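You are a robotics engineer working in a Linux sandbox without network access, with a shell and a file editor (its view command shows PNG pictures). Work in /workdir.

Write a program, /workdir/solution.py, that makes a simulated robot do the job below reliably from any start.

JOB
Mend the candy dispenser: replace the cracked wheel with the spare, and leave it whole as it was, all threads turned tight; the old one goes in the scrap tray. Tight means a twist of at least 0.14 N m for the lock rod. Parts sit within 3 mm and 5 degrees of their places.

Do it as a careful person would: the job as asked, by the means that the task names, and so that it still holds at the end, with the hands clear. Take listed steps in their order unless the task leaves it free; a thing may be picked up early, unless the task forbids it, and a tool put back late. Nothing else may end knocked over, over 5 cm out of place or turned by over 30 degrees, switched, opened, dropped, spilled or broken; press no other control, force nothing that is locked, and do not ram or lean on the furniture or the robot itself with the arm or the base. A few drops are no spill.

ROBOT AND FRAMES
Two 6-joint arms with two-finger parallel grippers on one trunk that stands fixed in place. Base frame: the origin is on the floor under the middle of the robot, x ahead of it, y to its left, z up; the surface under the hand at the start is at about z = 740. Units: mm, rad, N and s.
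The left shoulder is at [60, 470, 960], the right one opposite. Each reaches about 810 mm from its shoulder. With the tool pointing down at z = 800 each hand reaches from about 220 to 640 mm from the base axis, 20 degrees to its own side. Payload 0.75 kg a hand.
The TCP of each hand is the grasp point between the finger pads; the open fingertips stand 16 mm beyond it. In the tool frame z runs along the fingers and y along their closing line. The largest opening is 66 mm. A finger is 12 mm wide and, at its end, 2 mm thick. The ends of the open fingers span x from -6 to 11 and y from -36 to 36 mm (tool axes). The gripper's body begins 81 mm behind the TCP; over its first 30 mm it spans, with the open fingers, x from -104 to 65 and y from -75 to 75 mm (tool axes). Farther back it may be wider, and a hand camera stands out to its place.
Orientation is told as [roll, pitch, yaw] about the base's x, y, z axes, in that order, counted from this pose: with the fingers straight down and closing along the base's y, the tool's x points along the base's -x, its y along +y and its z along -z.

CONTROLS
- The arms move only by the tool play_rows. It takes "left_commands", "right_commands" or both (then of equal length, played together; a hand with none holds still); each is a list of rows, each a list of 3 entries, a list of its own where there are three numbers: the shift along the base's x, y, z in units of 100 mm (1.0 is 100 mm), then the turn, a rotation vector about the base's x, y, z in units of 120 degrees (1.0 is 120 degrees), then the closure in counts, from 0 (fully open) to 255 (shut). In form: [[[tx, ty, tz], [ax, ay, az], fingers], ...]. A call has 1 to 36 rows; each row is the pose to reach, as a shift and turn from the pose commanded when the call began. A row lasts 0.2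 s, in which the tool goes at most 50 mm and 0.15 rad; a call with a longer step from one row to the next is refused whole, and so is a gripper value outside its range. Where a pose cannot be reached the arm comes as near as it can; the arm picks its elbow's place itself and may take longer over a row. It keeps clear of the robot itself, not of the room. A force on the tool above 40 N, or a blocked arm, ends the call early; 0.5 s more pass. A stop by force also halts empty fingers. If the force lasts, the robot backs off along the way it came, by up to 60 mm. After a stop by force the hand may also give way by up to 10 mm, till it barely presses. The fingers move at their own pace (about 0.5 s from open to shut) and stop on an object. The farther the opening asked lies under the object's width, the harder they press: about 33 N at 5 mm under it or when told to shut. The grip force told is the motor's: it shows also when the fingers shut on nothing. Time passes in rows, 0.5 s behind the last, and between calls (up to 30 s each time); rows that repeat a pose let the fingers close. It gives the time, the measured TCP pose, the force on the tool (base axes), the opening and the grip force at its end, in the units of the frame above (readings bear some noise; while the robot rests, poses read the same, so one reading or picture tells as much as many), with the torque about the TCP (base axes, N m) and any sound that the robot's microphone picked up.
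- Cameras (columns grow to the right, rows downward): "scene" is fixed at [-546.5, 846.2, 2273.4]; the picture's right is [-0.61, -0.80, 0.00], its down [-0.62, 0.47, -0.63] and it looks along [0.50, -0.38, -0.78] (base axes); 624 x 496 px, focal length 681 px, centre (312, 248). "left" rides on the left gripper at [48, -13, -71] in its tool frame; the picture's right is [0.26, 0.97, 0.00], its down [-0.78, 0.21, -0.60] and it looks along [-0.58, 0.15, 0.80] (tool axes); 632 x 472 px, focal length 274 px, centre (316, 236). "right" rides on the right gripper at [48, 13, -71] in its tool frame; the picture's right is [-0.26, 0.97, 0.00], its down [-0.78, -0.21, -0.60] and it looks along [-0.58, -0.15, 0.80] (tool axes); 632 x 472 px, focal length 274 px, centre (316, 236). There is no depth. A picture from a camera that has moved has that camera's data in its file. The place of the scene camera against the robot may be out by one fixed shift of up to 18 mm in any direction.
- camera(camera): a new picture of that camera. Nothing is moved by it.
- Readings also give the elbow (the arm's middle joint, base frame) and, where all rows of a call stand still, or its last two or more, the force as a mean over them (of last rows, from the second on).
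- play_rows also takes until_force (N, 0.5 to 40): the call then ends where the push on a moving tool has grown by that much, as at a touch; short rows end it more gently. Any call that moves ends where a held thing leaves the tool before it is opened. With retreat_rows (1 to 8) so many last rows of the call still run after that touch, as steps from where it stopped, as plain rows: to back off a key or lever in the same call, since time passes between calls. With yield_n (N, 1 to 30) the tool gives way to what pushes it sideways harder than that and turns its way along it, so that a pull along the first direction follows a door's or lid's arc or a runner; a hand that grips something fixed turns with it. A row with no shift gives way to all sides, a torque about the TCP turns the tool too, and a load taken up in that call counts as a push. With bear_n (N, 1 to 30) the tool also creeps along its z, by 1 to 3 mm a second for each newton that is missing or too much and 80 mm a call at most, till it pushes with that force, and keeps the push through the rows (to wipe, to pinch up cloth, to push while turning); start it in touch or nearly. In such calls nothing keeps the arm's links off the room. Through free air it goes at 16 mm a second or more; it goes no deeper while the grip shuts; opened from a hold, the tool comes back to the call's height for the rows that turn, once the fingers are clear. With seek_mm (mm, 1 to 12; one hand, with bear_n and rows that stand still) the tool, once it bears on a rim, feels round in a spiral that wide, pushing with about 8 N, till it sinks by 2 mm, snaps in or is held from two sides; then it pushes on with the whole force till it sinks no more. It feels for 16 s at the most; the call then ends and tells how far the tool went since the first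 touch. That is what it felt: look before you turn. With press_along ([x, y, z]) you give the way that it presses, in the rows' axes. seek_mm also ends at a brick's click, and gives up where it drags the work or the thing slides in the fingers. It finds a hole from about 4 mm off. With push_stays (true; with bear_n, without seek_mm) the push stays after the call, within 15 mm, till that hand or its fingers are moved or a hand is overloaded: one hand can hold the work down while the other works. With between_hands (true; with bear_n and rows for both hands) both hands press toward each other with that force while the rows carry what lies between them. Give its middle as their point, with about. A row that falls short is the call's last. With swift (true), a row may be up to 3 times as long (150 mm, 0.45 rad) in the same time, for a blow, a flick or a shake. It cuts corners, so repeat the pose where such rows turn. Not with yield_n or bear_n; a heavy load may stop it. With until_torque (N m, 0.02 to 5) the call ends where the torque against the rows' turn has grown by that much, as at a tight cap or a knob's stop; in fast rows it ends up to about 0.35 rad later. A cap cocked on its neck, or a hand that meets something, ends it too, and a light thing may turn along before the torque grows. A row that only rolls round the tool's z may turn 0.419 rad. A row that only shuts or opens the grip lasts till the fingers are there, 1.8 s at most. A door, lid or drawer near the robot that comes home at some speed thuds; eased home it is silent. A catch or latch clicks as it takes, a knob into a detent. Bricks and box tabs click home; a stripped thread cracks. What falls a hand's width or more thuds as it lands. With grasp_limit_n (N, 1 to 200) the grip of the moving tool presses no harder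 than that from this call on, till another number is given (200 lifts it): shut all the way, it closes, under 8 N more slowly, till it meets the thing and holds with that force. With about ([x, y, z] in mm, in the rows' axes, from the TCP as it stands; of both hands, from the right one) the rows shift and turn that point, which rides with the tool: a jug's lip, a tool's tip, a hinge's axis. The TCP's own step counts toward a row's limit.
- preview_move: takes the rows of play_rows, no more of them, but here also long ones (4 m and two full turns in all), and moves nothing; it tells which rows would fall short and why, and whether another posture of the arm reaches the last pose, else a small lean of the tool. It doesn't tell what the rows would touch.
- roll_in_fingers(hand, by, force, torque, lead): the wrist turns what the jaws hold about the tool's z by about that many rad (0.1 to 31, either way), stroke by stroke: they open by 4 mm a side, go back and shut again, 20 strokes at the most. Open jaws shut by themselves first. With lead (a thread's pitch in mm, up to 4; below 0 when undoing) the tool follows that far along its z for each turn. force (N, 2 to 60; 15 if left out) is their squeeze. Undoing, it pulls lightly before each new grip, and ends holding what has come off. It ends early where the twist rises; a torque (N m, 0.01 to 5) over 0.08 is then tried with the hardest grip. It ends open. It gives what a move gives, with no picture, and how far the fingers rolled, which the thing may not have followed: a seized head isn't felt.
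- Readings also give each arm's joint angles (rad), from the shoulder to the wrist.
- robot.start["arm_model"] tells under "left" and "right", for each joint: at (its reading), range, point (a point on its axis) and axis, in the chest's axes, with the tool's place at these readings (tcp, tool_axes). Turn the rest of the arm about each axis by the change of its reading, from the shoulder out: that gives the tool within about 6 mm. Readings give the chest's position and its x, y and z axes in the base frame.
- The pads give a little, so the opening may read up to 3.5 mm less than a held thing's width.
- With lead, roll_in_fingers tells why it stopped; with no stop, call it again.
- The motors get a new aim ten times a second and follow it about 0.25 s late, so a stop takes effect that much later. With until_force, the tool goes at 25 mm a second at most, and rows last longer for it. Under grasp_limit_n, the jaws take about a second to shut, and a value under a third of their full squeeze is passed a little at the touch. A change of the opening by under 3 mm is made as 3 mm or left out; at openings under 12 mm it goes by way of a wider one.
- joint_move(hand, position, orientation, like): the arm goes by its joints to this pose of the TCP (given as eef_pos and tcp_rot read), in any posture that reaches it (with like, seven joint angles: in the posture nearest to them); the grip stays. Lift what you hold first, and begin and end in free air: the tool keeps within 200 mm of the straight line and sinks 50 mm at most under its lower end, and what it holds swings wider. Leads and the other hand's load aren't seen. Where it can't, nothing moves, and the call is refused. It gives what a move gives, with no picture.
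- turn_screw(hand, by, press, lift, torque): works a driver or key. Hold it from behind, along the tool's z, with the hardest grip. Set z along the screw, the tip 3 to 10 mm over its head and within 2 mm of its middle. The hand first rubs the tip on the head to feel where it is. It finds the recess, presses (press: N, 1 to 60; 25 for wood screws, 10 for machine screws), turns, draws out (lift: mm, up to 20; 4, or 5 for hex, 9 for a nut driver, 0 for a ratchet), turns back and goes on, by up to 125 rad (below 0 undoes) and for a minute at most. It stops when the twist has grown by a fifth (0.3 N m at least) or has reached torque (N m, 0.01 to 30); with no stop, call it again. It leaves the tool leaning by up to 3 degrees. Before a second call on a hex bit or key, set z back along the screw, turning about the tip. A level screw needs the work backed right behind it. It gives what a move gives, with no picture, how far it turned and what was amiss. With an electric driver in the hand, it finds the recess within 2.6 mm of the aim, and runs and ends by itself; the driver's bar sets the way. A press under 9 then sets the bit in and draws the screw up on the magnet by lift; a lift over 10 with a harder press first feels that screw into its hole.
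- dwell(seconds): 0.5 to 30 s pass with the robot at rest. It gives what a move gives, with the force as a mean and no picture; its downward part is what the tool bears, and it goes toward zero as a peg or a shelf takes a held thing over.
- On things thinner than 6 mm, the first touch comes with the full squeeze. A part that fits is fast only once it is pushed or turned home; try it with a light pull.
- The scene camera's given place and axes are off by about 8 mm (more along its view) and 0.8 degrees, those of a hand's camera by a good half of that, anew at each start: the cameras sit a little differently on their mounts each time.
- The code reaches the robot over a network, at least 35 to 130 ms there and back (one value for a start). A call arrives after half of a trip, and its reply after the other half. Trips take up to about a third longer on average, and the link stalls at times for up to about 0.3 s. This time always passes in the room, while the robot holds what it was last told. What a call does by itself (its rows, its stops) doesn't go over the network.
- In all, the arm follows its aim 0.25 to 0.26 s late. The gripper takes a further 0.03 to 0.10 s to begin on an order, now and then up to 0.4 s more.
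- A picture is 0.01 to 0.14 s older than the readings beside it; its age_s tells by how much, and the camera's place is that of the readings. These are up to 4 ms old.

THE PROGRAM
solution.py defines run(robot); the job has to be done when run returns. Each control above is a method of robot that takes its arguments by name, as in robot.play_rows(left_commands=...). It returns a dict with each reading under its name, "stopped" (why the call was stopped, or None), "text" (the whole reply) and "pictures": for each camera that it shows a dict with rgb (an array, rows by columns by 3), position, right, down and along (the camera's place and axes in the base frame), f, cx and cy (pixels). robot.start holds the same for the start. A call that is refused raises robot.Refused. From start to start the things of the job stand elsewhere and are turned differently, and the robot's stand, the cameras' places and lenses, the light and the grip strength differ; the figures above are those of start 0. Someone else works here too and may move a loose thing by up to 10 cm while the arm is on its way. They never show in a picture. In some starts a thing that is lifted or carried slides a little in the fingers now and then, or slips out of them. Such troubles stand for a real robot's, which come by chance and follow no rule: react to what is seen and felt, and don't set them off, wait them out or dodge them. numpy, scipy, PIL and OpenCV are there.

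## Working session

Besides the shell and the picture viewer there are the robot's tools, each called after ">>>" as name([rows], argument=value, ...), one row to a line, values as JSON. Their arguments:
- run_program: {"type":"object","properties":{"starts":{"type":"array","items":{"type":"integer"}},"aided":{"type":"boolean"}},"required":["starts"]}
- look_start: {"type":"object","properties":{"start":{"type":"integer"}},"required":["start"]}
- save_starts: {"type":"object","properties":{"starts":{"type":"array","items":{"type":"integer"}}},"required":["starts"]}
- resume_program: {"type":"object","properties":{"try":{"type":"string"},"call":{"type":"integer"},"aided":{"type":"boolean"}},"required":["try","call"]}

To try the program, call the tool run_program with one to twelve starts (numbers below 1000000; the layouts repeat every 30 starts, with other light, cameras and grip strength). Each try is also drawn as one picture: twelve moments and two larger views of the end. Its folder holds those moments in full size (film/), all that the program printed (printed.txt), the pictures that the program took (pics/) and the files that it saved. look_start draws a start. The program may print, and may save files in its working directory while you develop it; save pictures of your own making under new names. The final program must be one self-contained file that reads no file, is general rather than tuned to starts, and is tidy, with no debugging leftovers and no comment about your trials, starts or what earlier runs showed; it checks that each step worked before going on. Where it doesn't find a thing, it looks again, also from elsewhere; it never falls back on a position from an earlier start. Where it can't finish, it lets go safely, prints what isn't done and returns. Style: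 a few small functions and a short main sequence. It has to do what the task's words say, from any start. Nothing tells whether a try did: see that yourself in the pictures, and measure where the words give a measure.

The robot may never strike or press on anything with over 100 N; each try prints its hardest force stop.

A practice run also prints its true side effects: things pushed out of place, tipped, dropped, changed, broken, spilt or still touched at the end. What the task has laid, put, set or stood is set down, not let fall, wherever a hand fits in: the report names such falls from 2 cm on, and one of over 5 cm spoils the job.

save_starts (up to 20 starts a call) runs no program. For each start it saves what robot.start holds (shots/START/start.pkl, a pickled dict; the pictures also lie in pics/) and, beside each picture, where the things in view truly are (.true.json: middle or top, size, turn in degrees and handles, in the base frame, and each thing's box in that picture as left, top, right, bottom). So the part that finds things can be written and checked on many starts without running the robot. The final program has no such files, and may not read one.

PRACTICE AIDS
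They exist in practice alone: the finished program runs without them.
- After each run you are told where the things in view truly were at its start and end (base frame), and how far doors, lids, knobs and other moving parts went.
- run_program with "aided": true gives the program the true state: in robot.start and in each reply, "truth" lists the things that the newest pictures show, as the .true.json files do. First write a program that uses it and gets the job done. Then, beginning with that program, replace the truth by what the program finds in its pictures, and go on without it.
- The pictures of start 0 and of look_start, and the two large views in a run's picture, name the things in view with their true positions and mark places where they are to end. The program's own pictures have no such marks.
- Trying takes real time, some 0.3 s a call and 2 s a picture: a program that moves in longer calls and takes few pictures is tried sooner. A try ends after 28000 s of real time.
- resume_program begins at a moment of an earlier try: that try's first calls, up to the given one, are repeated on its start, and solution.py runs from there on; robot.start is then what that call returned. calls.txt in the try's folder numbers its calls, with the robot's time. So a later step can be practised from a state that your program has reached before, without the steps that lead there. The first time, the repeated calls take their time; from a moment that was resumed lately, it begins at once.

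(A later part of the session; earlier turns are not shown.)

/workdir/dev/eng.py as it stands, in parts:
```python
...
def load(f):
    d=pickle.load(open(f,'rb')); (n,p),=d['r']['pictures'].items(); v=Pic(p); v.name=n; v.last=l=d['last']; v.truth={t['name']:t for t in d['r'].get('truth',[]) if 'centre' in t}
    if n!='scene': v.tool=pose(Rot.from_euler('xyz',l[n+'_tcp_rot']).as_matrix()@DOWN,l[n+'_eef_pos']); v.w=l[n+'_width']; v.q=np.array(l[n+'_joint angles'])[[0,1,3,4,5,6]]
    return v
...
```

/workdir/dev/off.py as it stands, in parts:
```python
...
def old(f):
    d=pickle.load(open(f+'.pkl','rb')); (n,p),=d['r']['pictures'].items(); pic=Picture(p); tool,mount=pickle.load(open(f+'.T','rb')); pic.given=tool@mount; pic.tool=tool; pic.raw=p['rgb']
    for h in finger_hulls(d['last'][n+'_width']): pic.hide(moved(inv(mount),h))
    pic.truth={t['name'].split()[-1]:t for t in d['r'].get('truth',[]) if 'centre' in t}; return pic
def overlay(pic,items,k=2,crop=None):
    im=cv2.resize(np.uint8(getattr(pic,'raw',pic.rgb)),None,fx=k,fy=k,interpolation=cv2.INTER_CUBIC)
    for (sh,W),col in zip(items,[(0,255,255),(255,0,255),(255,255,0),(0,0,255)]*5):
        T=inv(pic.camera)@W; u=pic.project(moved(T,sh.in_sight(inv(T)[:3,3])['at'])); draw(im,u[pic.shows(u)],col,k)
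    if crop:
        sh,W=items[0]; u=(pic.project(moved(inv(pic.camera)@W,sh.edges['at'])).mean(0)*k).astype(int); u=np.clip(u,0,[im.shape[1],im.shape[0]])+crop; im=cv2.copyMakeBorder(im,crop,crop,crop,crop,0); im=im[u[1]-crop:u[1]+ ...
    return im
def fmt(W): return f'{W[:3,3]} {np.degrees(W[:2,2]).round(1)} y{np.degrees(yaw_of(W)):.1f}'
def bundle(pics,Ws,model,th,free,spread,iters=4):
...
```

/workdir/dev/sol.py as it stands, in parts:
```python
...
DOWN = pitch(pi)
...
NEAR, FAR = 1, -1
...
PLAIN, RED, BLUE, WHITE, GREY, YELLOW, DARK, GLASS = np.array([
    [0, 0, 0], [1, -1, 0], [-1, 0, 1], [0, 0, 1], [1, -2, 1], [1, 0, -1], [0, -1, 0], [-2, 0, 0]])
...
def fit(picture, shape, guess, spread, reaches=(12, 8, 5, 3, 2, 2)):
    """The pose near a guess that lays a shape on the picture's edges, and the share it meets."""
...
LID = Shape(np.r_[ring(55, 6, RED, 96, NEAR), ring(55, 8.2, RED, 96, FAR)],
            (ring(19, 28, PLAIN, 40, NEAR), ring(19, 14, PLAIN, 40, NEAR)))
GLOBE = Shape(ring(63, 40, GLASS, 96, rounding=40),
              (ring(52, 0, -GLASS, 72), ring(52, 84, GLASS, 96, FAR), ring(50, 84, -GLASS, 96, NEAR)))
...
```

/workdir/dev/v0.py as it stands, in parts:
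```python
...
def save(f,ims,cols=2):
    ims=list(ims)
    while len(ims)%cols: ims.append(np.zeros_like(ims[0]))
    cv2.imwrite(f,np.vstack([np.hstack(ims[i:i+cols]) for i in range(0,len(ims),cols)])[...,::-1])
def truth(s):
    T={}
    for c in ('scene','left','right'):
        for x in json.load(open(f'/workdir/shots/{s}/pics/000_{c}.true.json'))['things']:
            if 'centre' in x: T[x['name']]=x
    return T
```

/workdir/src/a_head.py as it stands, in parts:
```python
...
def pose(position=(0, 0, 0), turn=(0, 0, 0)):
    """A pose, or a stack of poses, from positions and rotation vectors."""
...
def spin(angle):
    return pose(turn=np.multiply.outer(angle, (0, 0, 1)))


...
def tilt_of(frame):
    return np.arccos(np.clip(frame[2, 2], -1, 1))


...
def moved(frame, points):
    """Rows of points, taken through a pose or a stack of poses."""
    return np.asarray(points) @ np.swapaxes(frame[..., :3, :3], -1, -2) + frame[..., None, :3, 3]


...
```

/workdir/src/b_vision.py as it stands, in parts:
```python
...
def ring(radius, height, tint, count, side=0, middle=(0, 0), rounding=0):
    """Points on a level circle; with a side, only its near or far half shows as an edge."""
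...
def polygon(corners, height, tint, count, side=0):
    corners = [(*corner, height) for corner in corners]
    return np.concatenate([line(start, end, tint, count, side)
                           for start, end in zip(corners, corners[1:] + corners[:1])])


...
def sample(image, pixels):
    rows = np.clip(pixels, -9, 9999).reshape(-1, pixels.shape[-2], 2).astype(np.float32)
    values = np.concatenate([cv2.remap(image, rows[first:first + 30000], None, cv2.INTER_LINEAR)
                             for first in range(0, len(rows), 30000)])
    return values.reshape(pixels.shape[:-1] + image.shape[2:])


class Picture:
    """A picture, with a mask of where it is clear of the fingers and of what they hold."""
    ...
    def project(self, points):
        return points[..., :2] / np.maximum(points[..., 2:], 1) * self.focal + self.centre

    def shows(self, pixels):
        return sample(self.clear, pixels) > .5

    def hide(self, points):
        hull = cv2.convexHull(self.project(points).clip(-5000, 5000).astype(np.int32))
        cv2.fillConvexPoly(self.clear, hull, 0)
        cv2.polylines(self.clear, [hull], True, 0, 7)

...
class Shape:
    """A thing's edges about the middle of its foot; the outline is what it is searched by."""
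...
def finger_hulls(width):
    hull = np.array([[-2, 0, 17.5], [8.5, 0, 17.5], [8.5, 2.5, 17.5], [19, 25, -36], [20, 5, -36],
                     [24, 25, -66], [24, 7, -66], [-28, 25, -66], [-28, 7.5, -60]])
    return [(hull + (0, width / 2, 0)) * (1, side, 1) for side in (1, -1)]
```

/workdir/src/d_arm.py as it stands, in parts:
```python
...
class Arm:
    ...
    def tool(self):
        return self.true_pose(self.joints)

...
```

```bash
cd /workdir/dev && cat > t19.py <<'E'
from off import *
R='/workdir/runs/'
fs=['011_start0/p00','011_start0/p02','012_start0/p00','017_start0/p07','018_start0/p07','018_start0/p09']
ims=[]
for f in fs:
    p=old(R+f); 
    print(f,fmt(p.tool@DOWN),p.truth.get('lid',{}).get('centre'))
    if '017' in f: G=p.tool@pose((3,0,34))@DOWN
    elif '018' in f: c=p.truth['lid']['centre']; G=pose((c[0]-10,c[1]-1,740))
    else: G=pose((291.5,210.7,912))
    W,s=fit(p,LID,G,(8,8,5,.04,.04,1e-4),(25,18,12,8,5,3,2,2)); print(fmt(W),s)
    ims.append(overlay(p,[(LID,W)],k=1))
save('m.png',ims,3)
E
python3 t19.py
```

```text
011_start0/p00 [ 272.9  249.4 1042.2] [ 1.3 -1.2] y-46.3 [302.0, 212.0, 926.0]
[305.49 200.01 913.98] [-2.7  1.9] y0.0 0.9827586206896551
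011_start0/p02 [293.47 210.16 995.35] [-0.3  0.2] y-143.4 [302.0, 212.0, 926.0]
[292.05 210.77 912.2 ] [ 0.2 -0.1] y0.0 0.9831932773109243
012_start0/p00 [292.96 209.45 960.34] [-0.5  0.2] y36.3 [302.0, 212.0, 926.0]
[292.64 210.91 912.15] [-0.5 -0.5] y-0.0 0.99
017_start0/p07 [293.31 210.34 981.05] [-0.2 -0.2] y-53.2 [303.0, 212.0, 961.0]
[293.49 210.54 947.57] [-0.3 -0.3] y-53.2 0.9647058823529412
018_start0/p07 [299.91 399.92 773.02] [ 0.1 -0.1] y-52.7 [309.0, 401.0, 754.0]
[300.01 399.99 739.54] [-0.1  0. ] y0.0 0.9294117647058824
018_start0/p09 [297.76 401.22 899.71] [ 0.3 -0.1] y-53.0 [309.0, 401.0, 754.0]
[300.34 401.32 740.02] [-0.4 -0.2] y-0.0 0.8888888888888888
```

View /workdir/dev/m.png

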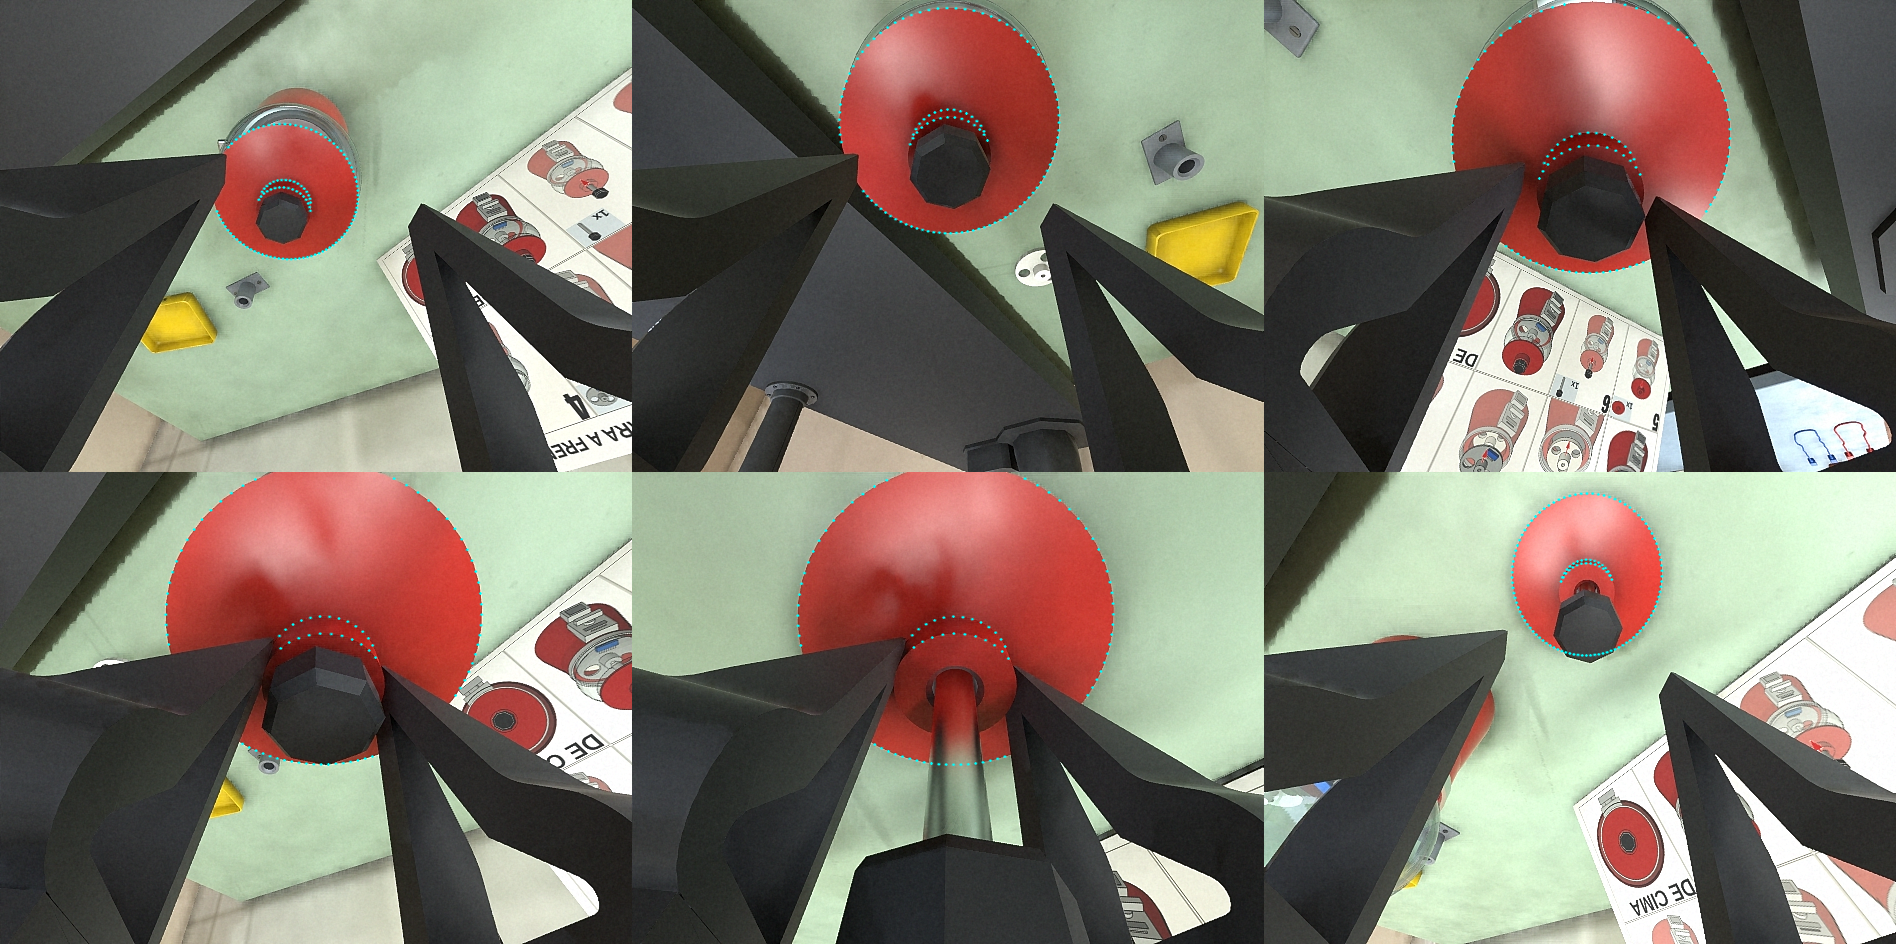

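```bash
cd /workdir/dev && cat > t20.py <<'E'
from off import *
R='/workdir/runs/'
fs=['018_start0/p10','018_start0/p13','021_start0/p09','021_start0/p11','021_start0/p18','021_start0/p19','021_start0/p21','021_start0/p22','021_start0/p23']
ims=[];pics=[];Ws=[]
for f in fs:
    p=old(R+f); c=p.truth.get('globe',{}).get('centre')
    print(f,fmt(p.tool@DOWN),c)
    G=pose((c[0]-10,c[1]-1.3,c[2]-42))
    W,s=fit(p,GLOBE,G,(3,3,2,.02,.02,1e-4),(8,5,3,2,2)); print(fmt(G),fmt(W),s); pics.append(p); Ws.append(G)
    ims.append(overlay(p,[(GLOBE,G)],k=1))
save('m.png',ims,3)
E
python3 t20.py
```

```text
018_start0/p10 [ 293.22  211.02 1019.31] [ 0.5 -0.7] y-53.0 [302.0, 212.0, 876.0]
[292.  210.7 834. ] [0. 0.] y0.0 [290.91 208.58 831.93] [2.2 2.3] y-0.0 0.6653225806451613
018_start0/p13 [292.61 210.43 966.9 ] [ 0.6 -0.7] y-142.4 [302.0, 212.0, 876.0]
[292.  210.7 834. ] [0. 0.] y0.0 [293.25 213.93 830.86] [-0.1 -2. ] y-0.0 0.4973821989528796
021_start0/p09 [333.73 239.16 989.32] [-0.  -0.1] y-52.8 [304.0, 212.0, 942.0]
[294.  210.7 900. ] [0. 0.] y0.0 [294.87 211.24 897.15] [-1.4 -1.2] y-0.0 0.5384615384615384
021_start0/p11 [299.9  599.36 992.46] [-0.2 -0.2] y9.9 [317.0, 552.0, 945.0]
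[307.  550.7 903. ] [0. 0.] y0.0 [306.71 550.24 901.7 ] [ 0.4 -0.7] y0.0 0.6222222222222222
021_start0/p18 [299.59 600.73 899.23] [-0.3 -0.1] y10.0 [317.0, 552.0, 782.0]
[307.  550.7 740. ] [0. 0.] y0.0 [306.65 551.03 737.42] [ 0.5 -0.6] y0.0 0.7039473684210527
021_start0/p19 [291.03 549.55 941.92] [-0.8 -0.2] y9.7 [317.0, 552.0, 782.0]
[307.  550.7 740. ] [0. 0.] y0.0 [306.69 550.37 739.64] [-0.   0.1] y0.0 0.6071428571428571
021_start0/p21 [289.58 549.6  879.16] [0.2 0.1] y10.1 [317.0, 552.0, 782.0]
[307.  550.7 740. ] [0. 0.] y0.0 [306.82 550.53 740.05] [ 0.1 -0.2] y0.0 0.6161137440758294
021_start0/p22 [308.86 560.54 859.97] [0.1 0.1] y-47.1 [317.0, 552.0, 782.0]
[307.  550.7 740. ] [0. 0.] y0.0 [306.29 551.47 739.71] [ 0.1 -0.7] y0.0 0.5970149253731343
021_start0/p23 [310.66 559.39 978.69] [0.3 0.4] y-47.8 [317.0, 552.0, 782.0]
[307.  550.7 740. ] [0. 0.] y0.0 [305.97 552.03 738.88] [ 0.2 -0.6] y0.0 0.5746268656716418
```

View /workdir/dev/m.png

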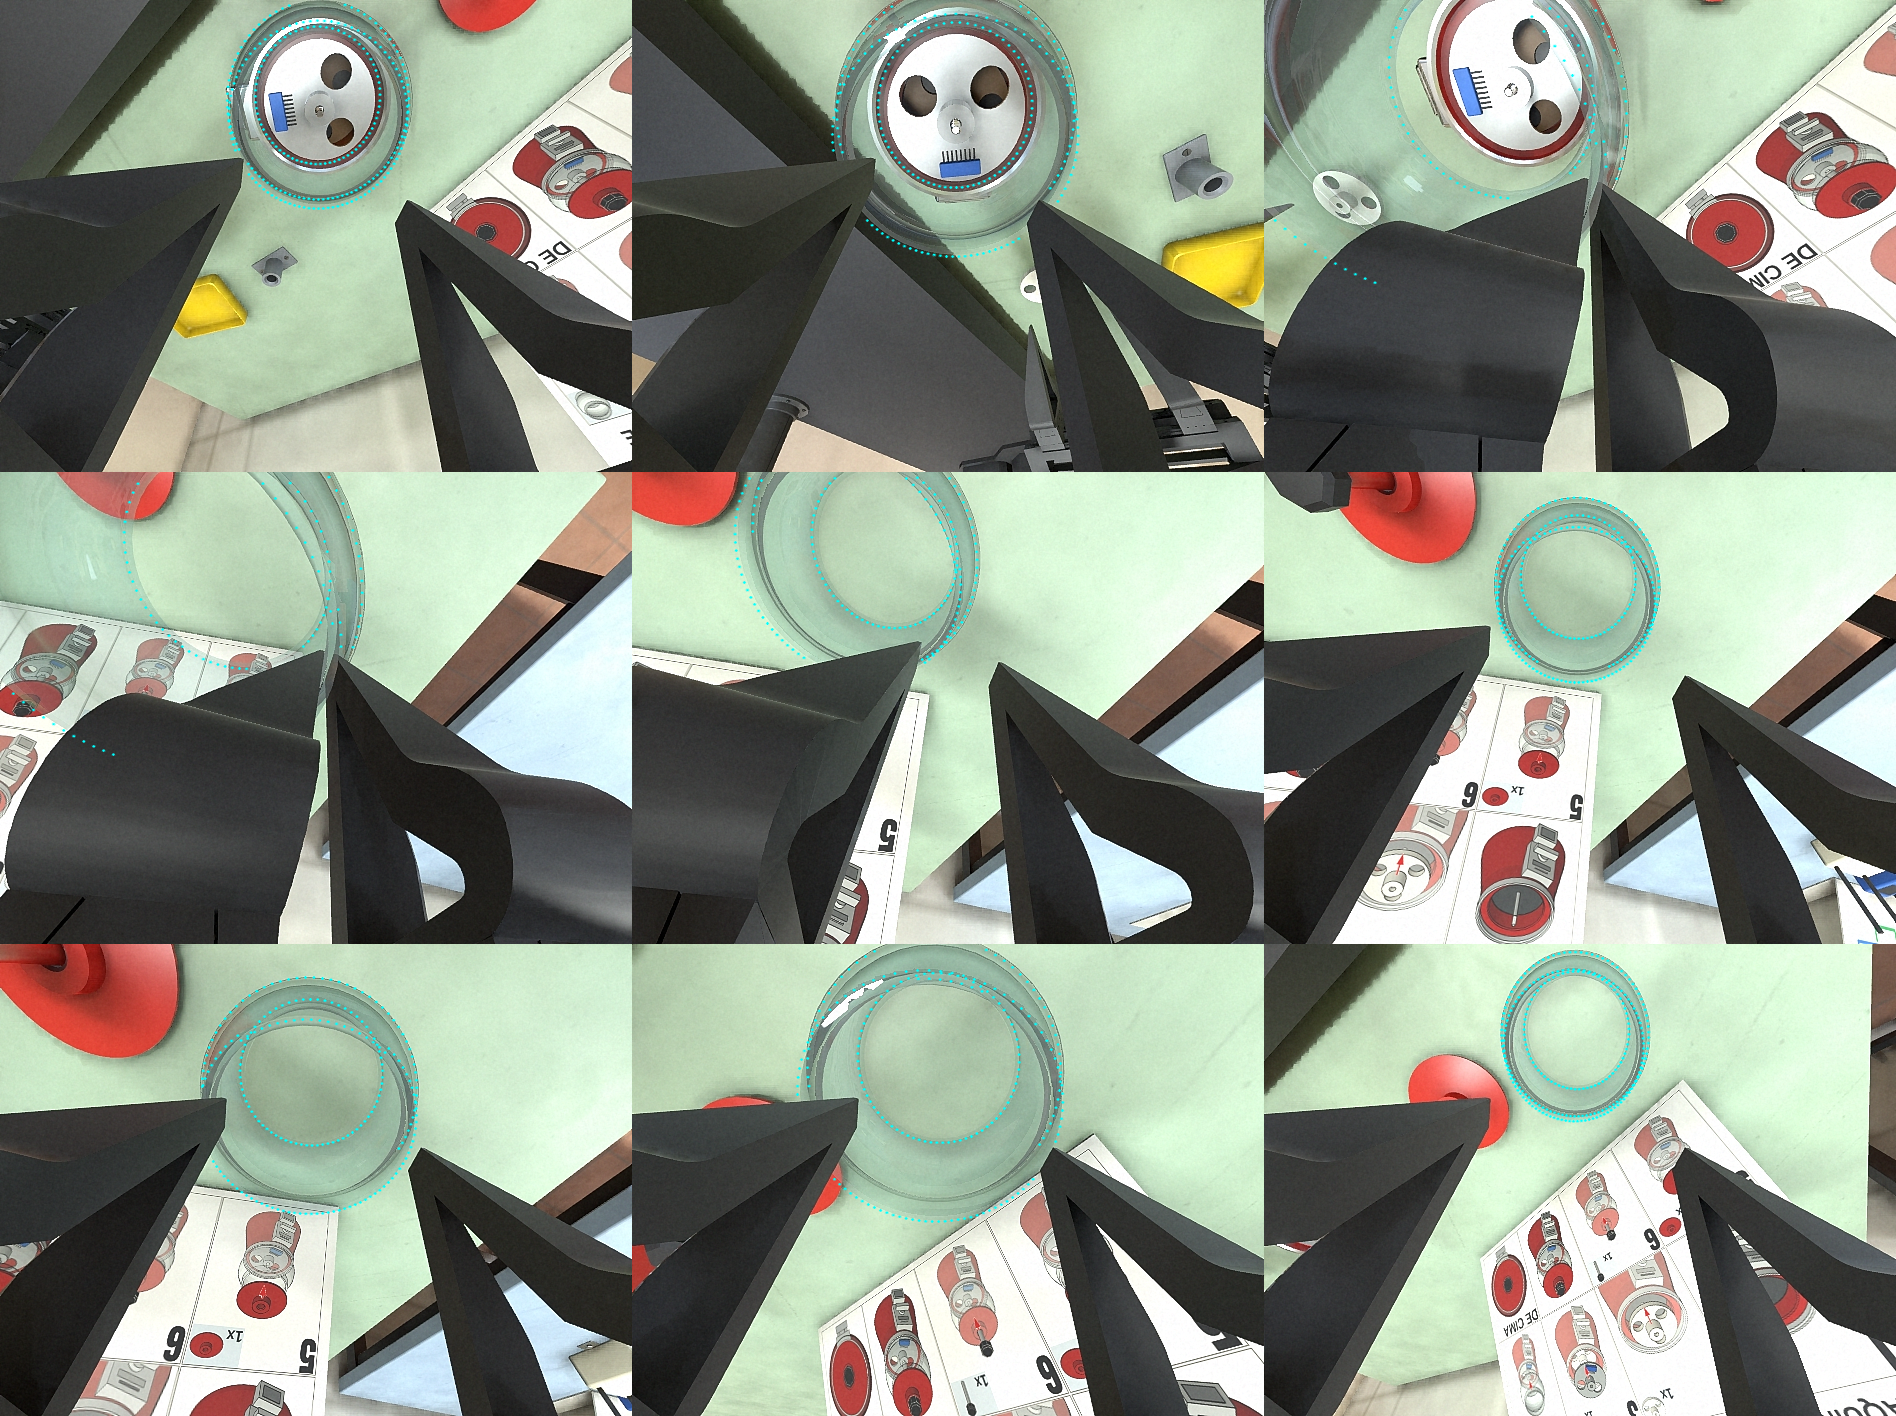

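```bash
cd /workdir/dev && cat > t21.py <<'E'
from off import *
R='/workdir/runs/'
fs=['021_start0/p19','021_start0/p21','021_start0/p22','021_start0/p23','021_start0/p18','021_start0/p11']
pics=[old(R+f) for f in fs]
def model(t):
    return Shape(ring(63,t['zb'],GLASS,96,NEAR,rounding=t['rb']),(ring(t['rf'],0,-GLASS,72),ring(t['ro'],84,GLASS,96),ring(t['ri'],84,-GLASS,96,NEAR)))
Ws=[pose((306.6,551,740))]*5+[pose((306.7,550.2,903))]
th=bundle(pics,Ws,model,dict(zb=38,rb=40,rf=52,ro=52,ri=50),['zb','rb','rf','ro','ri'],(2,2,.4,.005,.005,1e-5),6)
for W in Ws: print(fmt(W))
# accumulate the gradient in (r,z)
r=np.arange(44,66,.1); z=np.arange(90,-6,-.25); a=np.linspace(0,2*pi,180,endpoint=False)
out=[]
for side in (1,-1):
    acc=0;cnt=0
    for p,W in zip(pics,Ws):
        T=inv(p.camera)@W; eye=inv(T)[:3,3]
        for t in a:
            o=np.array([np.cos(t),np.sin(t),0])
            if side*(eye@o)<0: continue
            P=r[None,:,None]*o+z[:,None,None]*np.array([0,0,1]); u=p.project(moved(T,P)); m=p.shows(u)
            g=np.gradient(sample(p.rgb,u)[...,:2].mean(-1),axis=1); acc=acc+np.clip(g,-3,3)*m; cnt=cnt+m
    v=acc/cnt; out.append(cv2.resize(np.uint8(np.clip(128+v*90,0,255)),None,fx=2.5,fy=2))
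cv2.imwrite('m.png',np.hstack(out))
save('m2.png',[overlay(p,[(model(th),W)],k=3,crop=420) for p,W in list(zip(pics,Ws))[1:3]],2)
E
python3 t21.py
```

```text
{'zb': '43.86+-0.22', 'rb': '39.77+-1.22', 'rf': '51.18+-0.02', 'ro': '51.59+-0.02', 'ri': '50.91+-0.04'} med 0.3
[307.15 550.87 740.2 ] [-0.4 -0.3] y-0.0
[307.32 550.84 740.25] [-0.4 -0.3] y-0.0
[306.93 551.33 739.86] [-0.3 -0.1] y-0.0
[306.46 551.59 739.77] [-0.1 -0. ] y-0.0
[305.85 551.53 740.03] [-0.1 -0.1] y-0.0
[305.85 550.82 903.29] [-0.3  0.1] y0.0
```

View /workdir/dev/m.png

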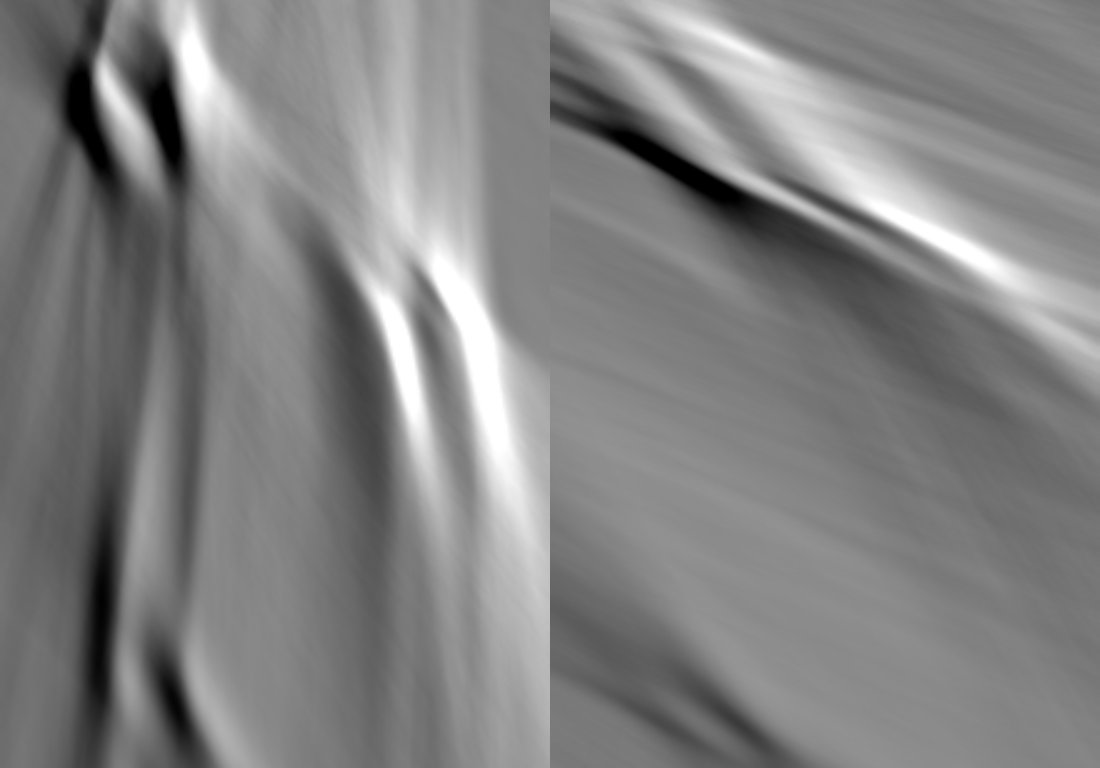

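View /workdir/dev/m2.png

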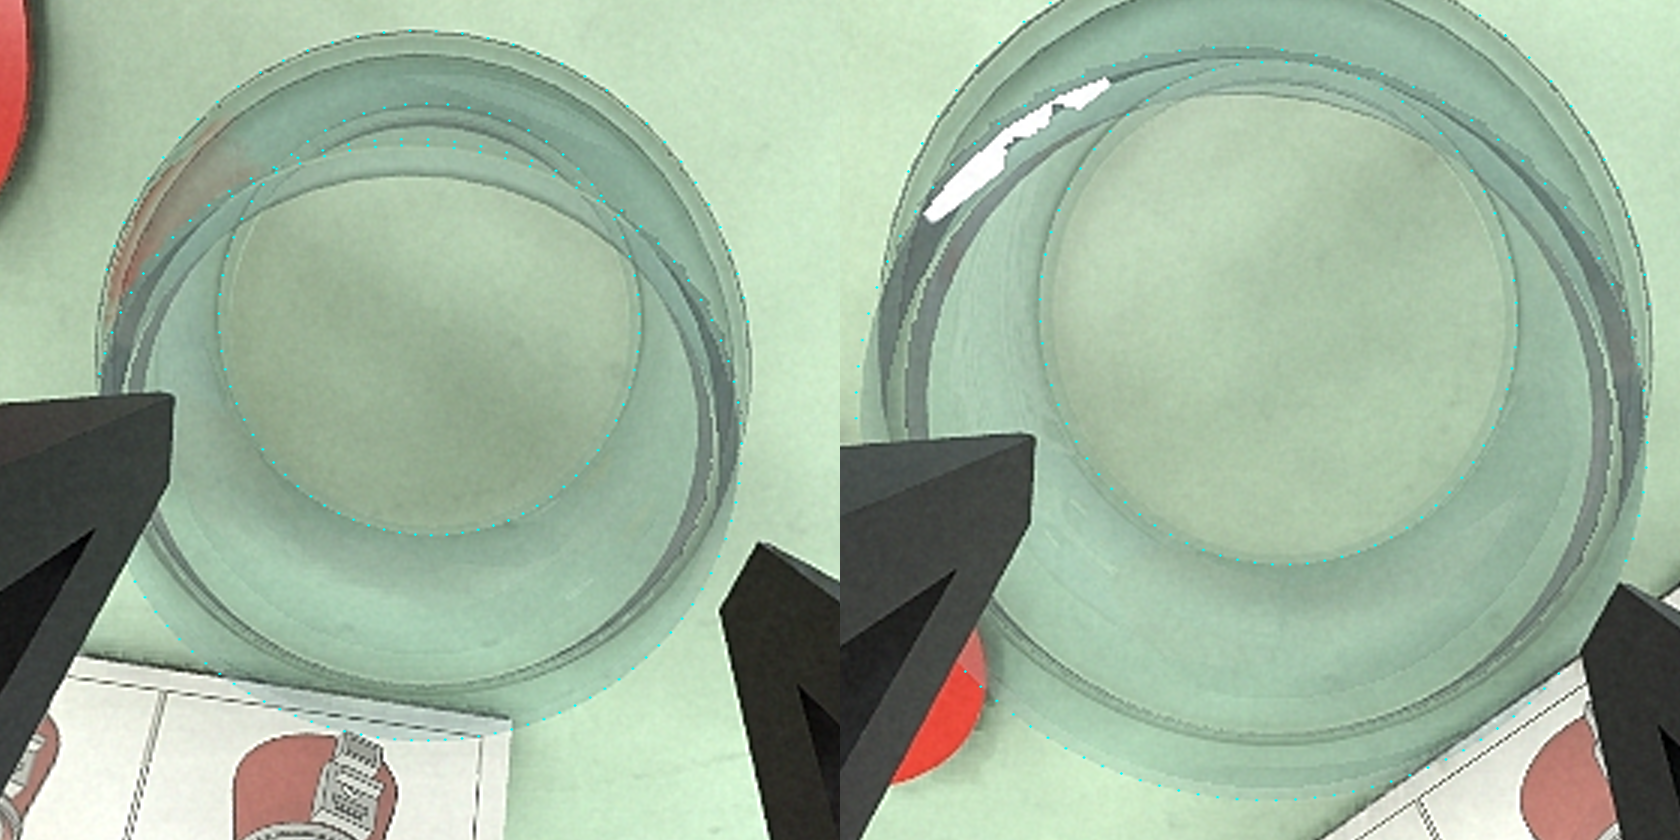

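```bash
cd /workdir/dev && cat > t21.py <<'E'
from off import *
R='/workdir/runs/'
fs=['021_start0/p19','021_start0/p21','021_start0/p22','021_start0/p23','021_start0/p18','021_start0/p11']
pics=[old(R+f) for f in fs]
def model(t):
    return Shape(ring(t['r1'],t['zb'],GLASS,96,NEAR,rounding=t['rb']),(ring(t['r2'],t['zb2'],GLASS,96,NEAR,rounding=t['rb']),ring(t['rf'],t['zf'],-GLASS,72),ring(t['ro'],84,GLASS,96),ring(t['ri'],t['zi'],-GLASS,96,NEAR)))
Ws=[pose((306.6,551,740))]*5+[pose((306.,550.6,903))]
th=dict(r1=63.2,r2=60.2,zb=44,zb2=44,rb=40,rf=51.2,zf=0,ro=51.6,ri=47.4,zi=80)
th=bundle(pics,Ws,model,th,list(th),(2,2,.3,.005,.005,1e-5),8)
for W in Ws: print(fmt(W))
rng=np.random.default_rng(0)
for p,W in zip(pics,Ws):
    o=[]
    for i in range(6):
        G=W@pose(rng.normal(size=3)*(2,2,1.5),rng.normal(size=3)*(.02,.02,0))
        F,s=fit(p,model(th),G,(4,4,3,.04,.04,1e-5)); o.append(f'{(F-W)[:3,3].round(1)} {np.degrees(tilt_of(inv(W)@F)):.1f} {s:.2f}')
    print(' | '.join(o))
E
python3 t21.py
cat > t22.py <<'E'
from off import *
ims=[];pics=[];Ws=[]
def model(t):
    a,b=t['a'],t['b']; c,d=t['c'],t['d']
    return Shape(polygon([(-a,-b),(a,-b),(a,b),(-a,b)],26,YELLOW,16,FAR),(polygon([(-c,-d),(c,-d),(c,d),(-c,d)],0,YELLOW,16,NEAR),))
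th=dict(a=70,b=60,c=70,d=60)
for s in (0,2,3,4,7,8,10,11,13,15,16,17):
    d=pickle.load(open(f'/workdir/shots/{s}/start.pkl','rb')); t=truth(s)['scrap tray']; p=Picture(d['pictures']['right'])
    tool=pose(d['right_eef_pos'],Rotation.from_euler('xyz',d['right_tcp_rot']).as_rotvec())@DOWN
    for h in finger_hulls(66): p.hide(moved(inv(p.camera)@tool,h))
    G=pose((*t['centre'][:2],740))@spin(radians(t['yaw']))
    W,sh=fit(p,model(th),G,(30,30,5,.04,.04,.2),(40,30,20,12,8,5,3,2,2)); print(s,fmt(G),fmt(W),round(sh,2)); pics.append(p); Ws.append(W)
    ims.append(overlay(p,[(model(th),W)],k=3,crop=220))
save('m.png',ims,4)
E
python3 t22.py
```

```text
{'r1': '63.25+-0.04', 'r2': '60.17+-0.04', 'zb': '41.40+-0.25', 'zb2': '41.45+-0.24', 'rb': '51.66+-1.14', 'rf': '50.86+-0.05', 'zf': '1.42+-0.19', 'ro': '51.66+-0.03', 'ri': '47.79+-0.04', 'zi': '84.65+-0.49'} med 0.23
[307.04 550.83 740.07] [-0.2 -0.2] y-0.0
[307.29 550.83 740.12] [-0.2 -0.3] y-0.0
[306.84 551.44 739.77] [-0.2 -0.1] y-0.0
[306.47 551.56 739.88] [-0.1 -0.1] y-0.0
[305.5  551.68 740.19] [-0.2 -0.1] y-0.0
[305.64 550.85 903.07] [-0.2 -0.1] y-0.0
[0. 0. 0.] 0.1 0.93 | [0. 0. 0.] 0.1 0.93 | [-0.5 -0.1 -0.7] 4.6 0.58 | [0.  0.1 0. ] 0.1 0.93 | [0. 0. 0.] 0.1 0.94 | [0.  0.1 0. ] 0.1 0.94
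[-1.  -0.6 -0.1] 2.9 0.51 | [0.  0.  0.1] 0.1 0.85 | [0.  0.  0.1] 0.1 0.85 | [-1.3 -0.2 -0. ] 2.7 0.50 | [0.  0.  0.1] 0.1 0.85 | [ 0.6  0.9 -2.2] 1.8 0.52
[ 0.   0.  -0.1] 0.2 0.81 | [-0.3  0.5 -0.5] 3.5 0.61 | [-0.4  0.1  0.4] 1.8 0.60 | [-0.3  0.6 -0.5] 3.2 0.60 | [ 0.   0.  -0.1] 0.1 0.82 | [ 0.   0.  -0.1] 0.2 0.81
[-1.   1.   3.4] 2.3 0.62 | [ 0.   0.  -0.4] 0.0 0.86 | [-1.   0.6  4.1] 2.8 0.62 | [-0.9  1.   3.5] 2.3 0.62 | [-0.   0.  -0.7] 0.0 0.86 | [-0.9  1.1  3.6] 2.3 0.62
[ 0.8  1.5 -3.9] 0.9 0.79 | [ 0.8  1.5 -3.9] 0.9 0.79 | [ 0.8  1.5 -3.9] 0.9 0.78 | [-0.   0.   0.1] 0.1 0.92 | [-0.   0.1  0.1] 0.1 0.90 | [0.  0.  0.1] 0.1 0.90
[0.  0.  0.2] 0.2 0.76 | [ 0.8  1.3 -5.3] 5.0 0.57 | [ 0.1  0.9 -3.4] 0.7 0.67 | [-0.8  1.7 -3.6] 1.7 0.45 | [-0.   0.9 -3.4] 0.7 0.66 | [ 0.4  0.8 -4.5] 0.6 0.69
0 [ 462. -177.  740.] [0. 0.] y-106.0 [ 446.34 -170.98  730.5 ] [ 1.9 -1.4] y-109.3 0.92
2 [ 457. -329.  740.] [0. 0.] y-125.0 [ 457. -329.  740.] [0. 0.] y-125.0 0.0
3 [ 298. -206.  740.] [0. 0.] y-79.0 [ 267.93 -207.07  735.46] [ 3.2 -3.6] y-81.6 1.0
4 [ 481. -207.  740.] [0. 0.] y-64.0 [ 475.96 -220.84  740.  ] [ 0.1 -0.1] y-66.3 0.84
7 [ 377. -264.  740.] [0. 0.] y-79.0 [ 387.71 -265.59  731.74] [-0.1 -1.8] y-78.0 1.0
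8 [ 475. -148.  740.] [0. 0.] y-109.0 [ 473.77 -146.19  734.64] [ 3.9 -0.4] y-107.9 0.92
10 [ 306. -210.  740.] [0. 0.] y-91.0 [ 319.96 -217.3   737.57] [-1.1 -2.1] y-89.8 1.0
11 [ 516. -211.  740.] [0. 0.] y-110.0 [ 515.46 -220.6   740.27] [-0.4 -0.9] y-113.2 1.0
13 [ 478. -278.  740.] [0. 0.] y-61.0 [ 473.61 -278.12  740.81] [-1.3  0.1] y-64.6 0.94
15 [ 513. -219.  740.] [0. 0.] y-81.0 [ 545.51 -243.    740.67] [-1.3  2. ] y-81.2 0.89
16 [ 352. -244.  740.] [0. 0.] y-117.0 [ 325.66 -242.95  742.99] [ 2.8 -1.2] y-116.7 0.69
17 [ 490. -186.  740.] [0. 0.] y-109.0 [ 475.26 -198.85  736.47] [ 2.5 -0.9] y-111.8 0.85
```

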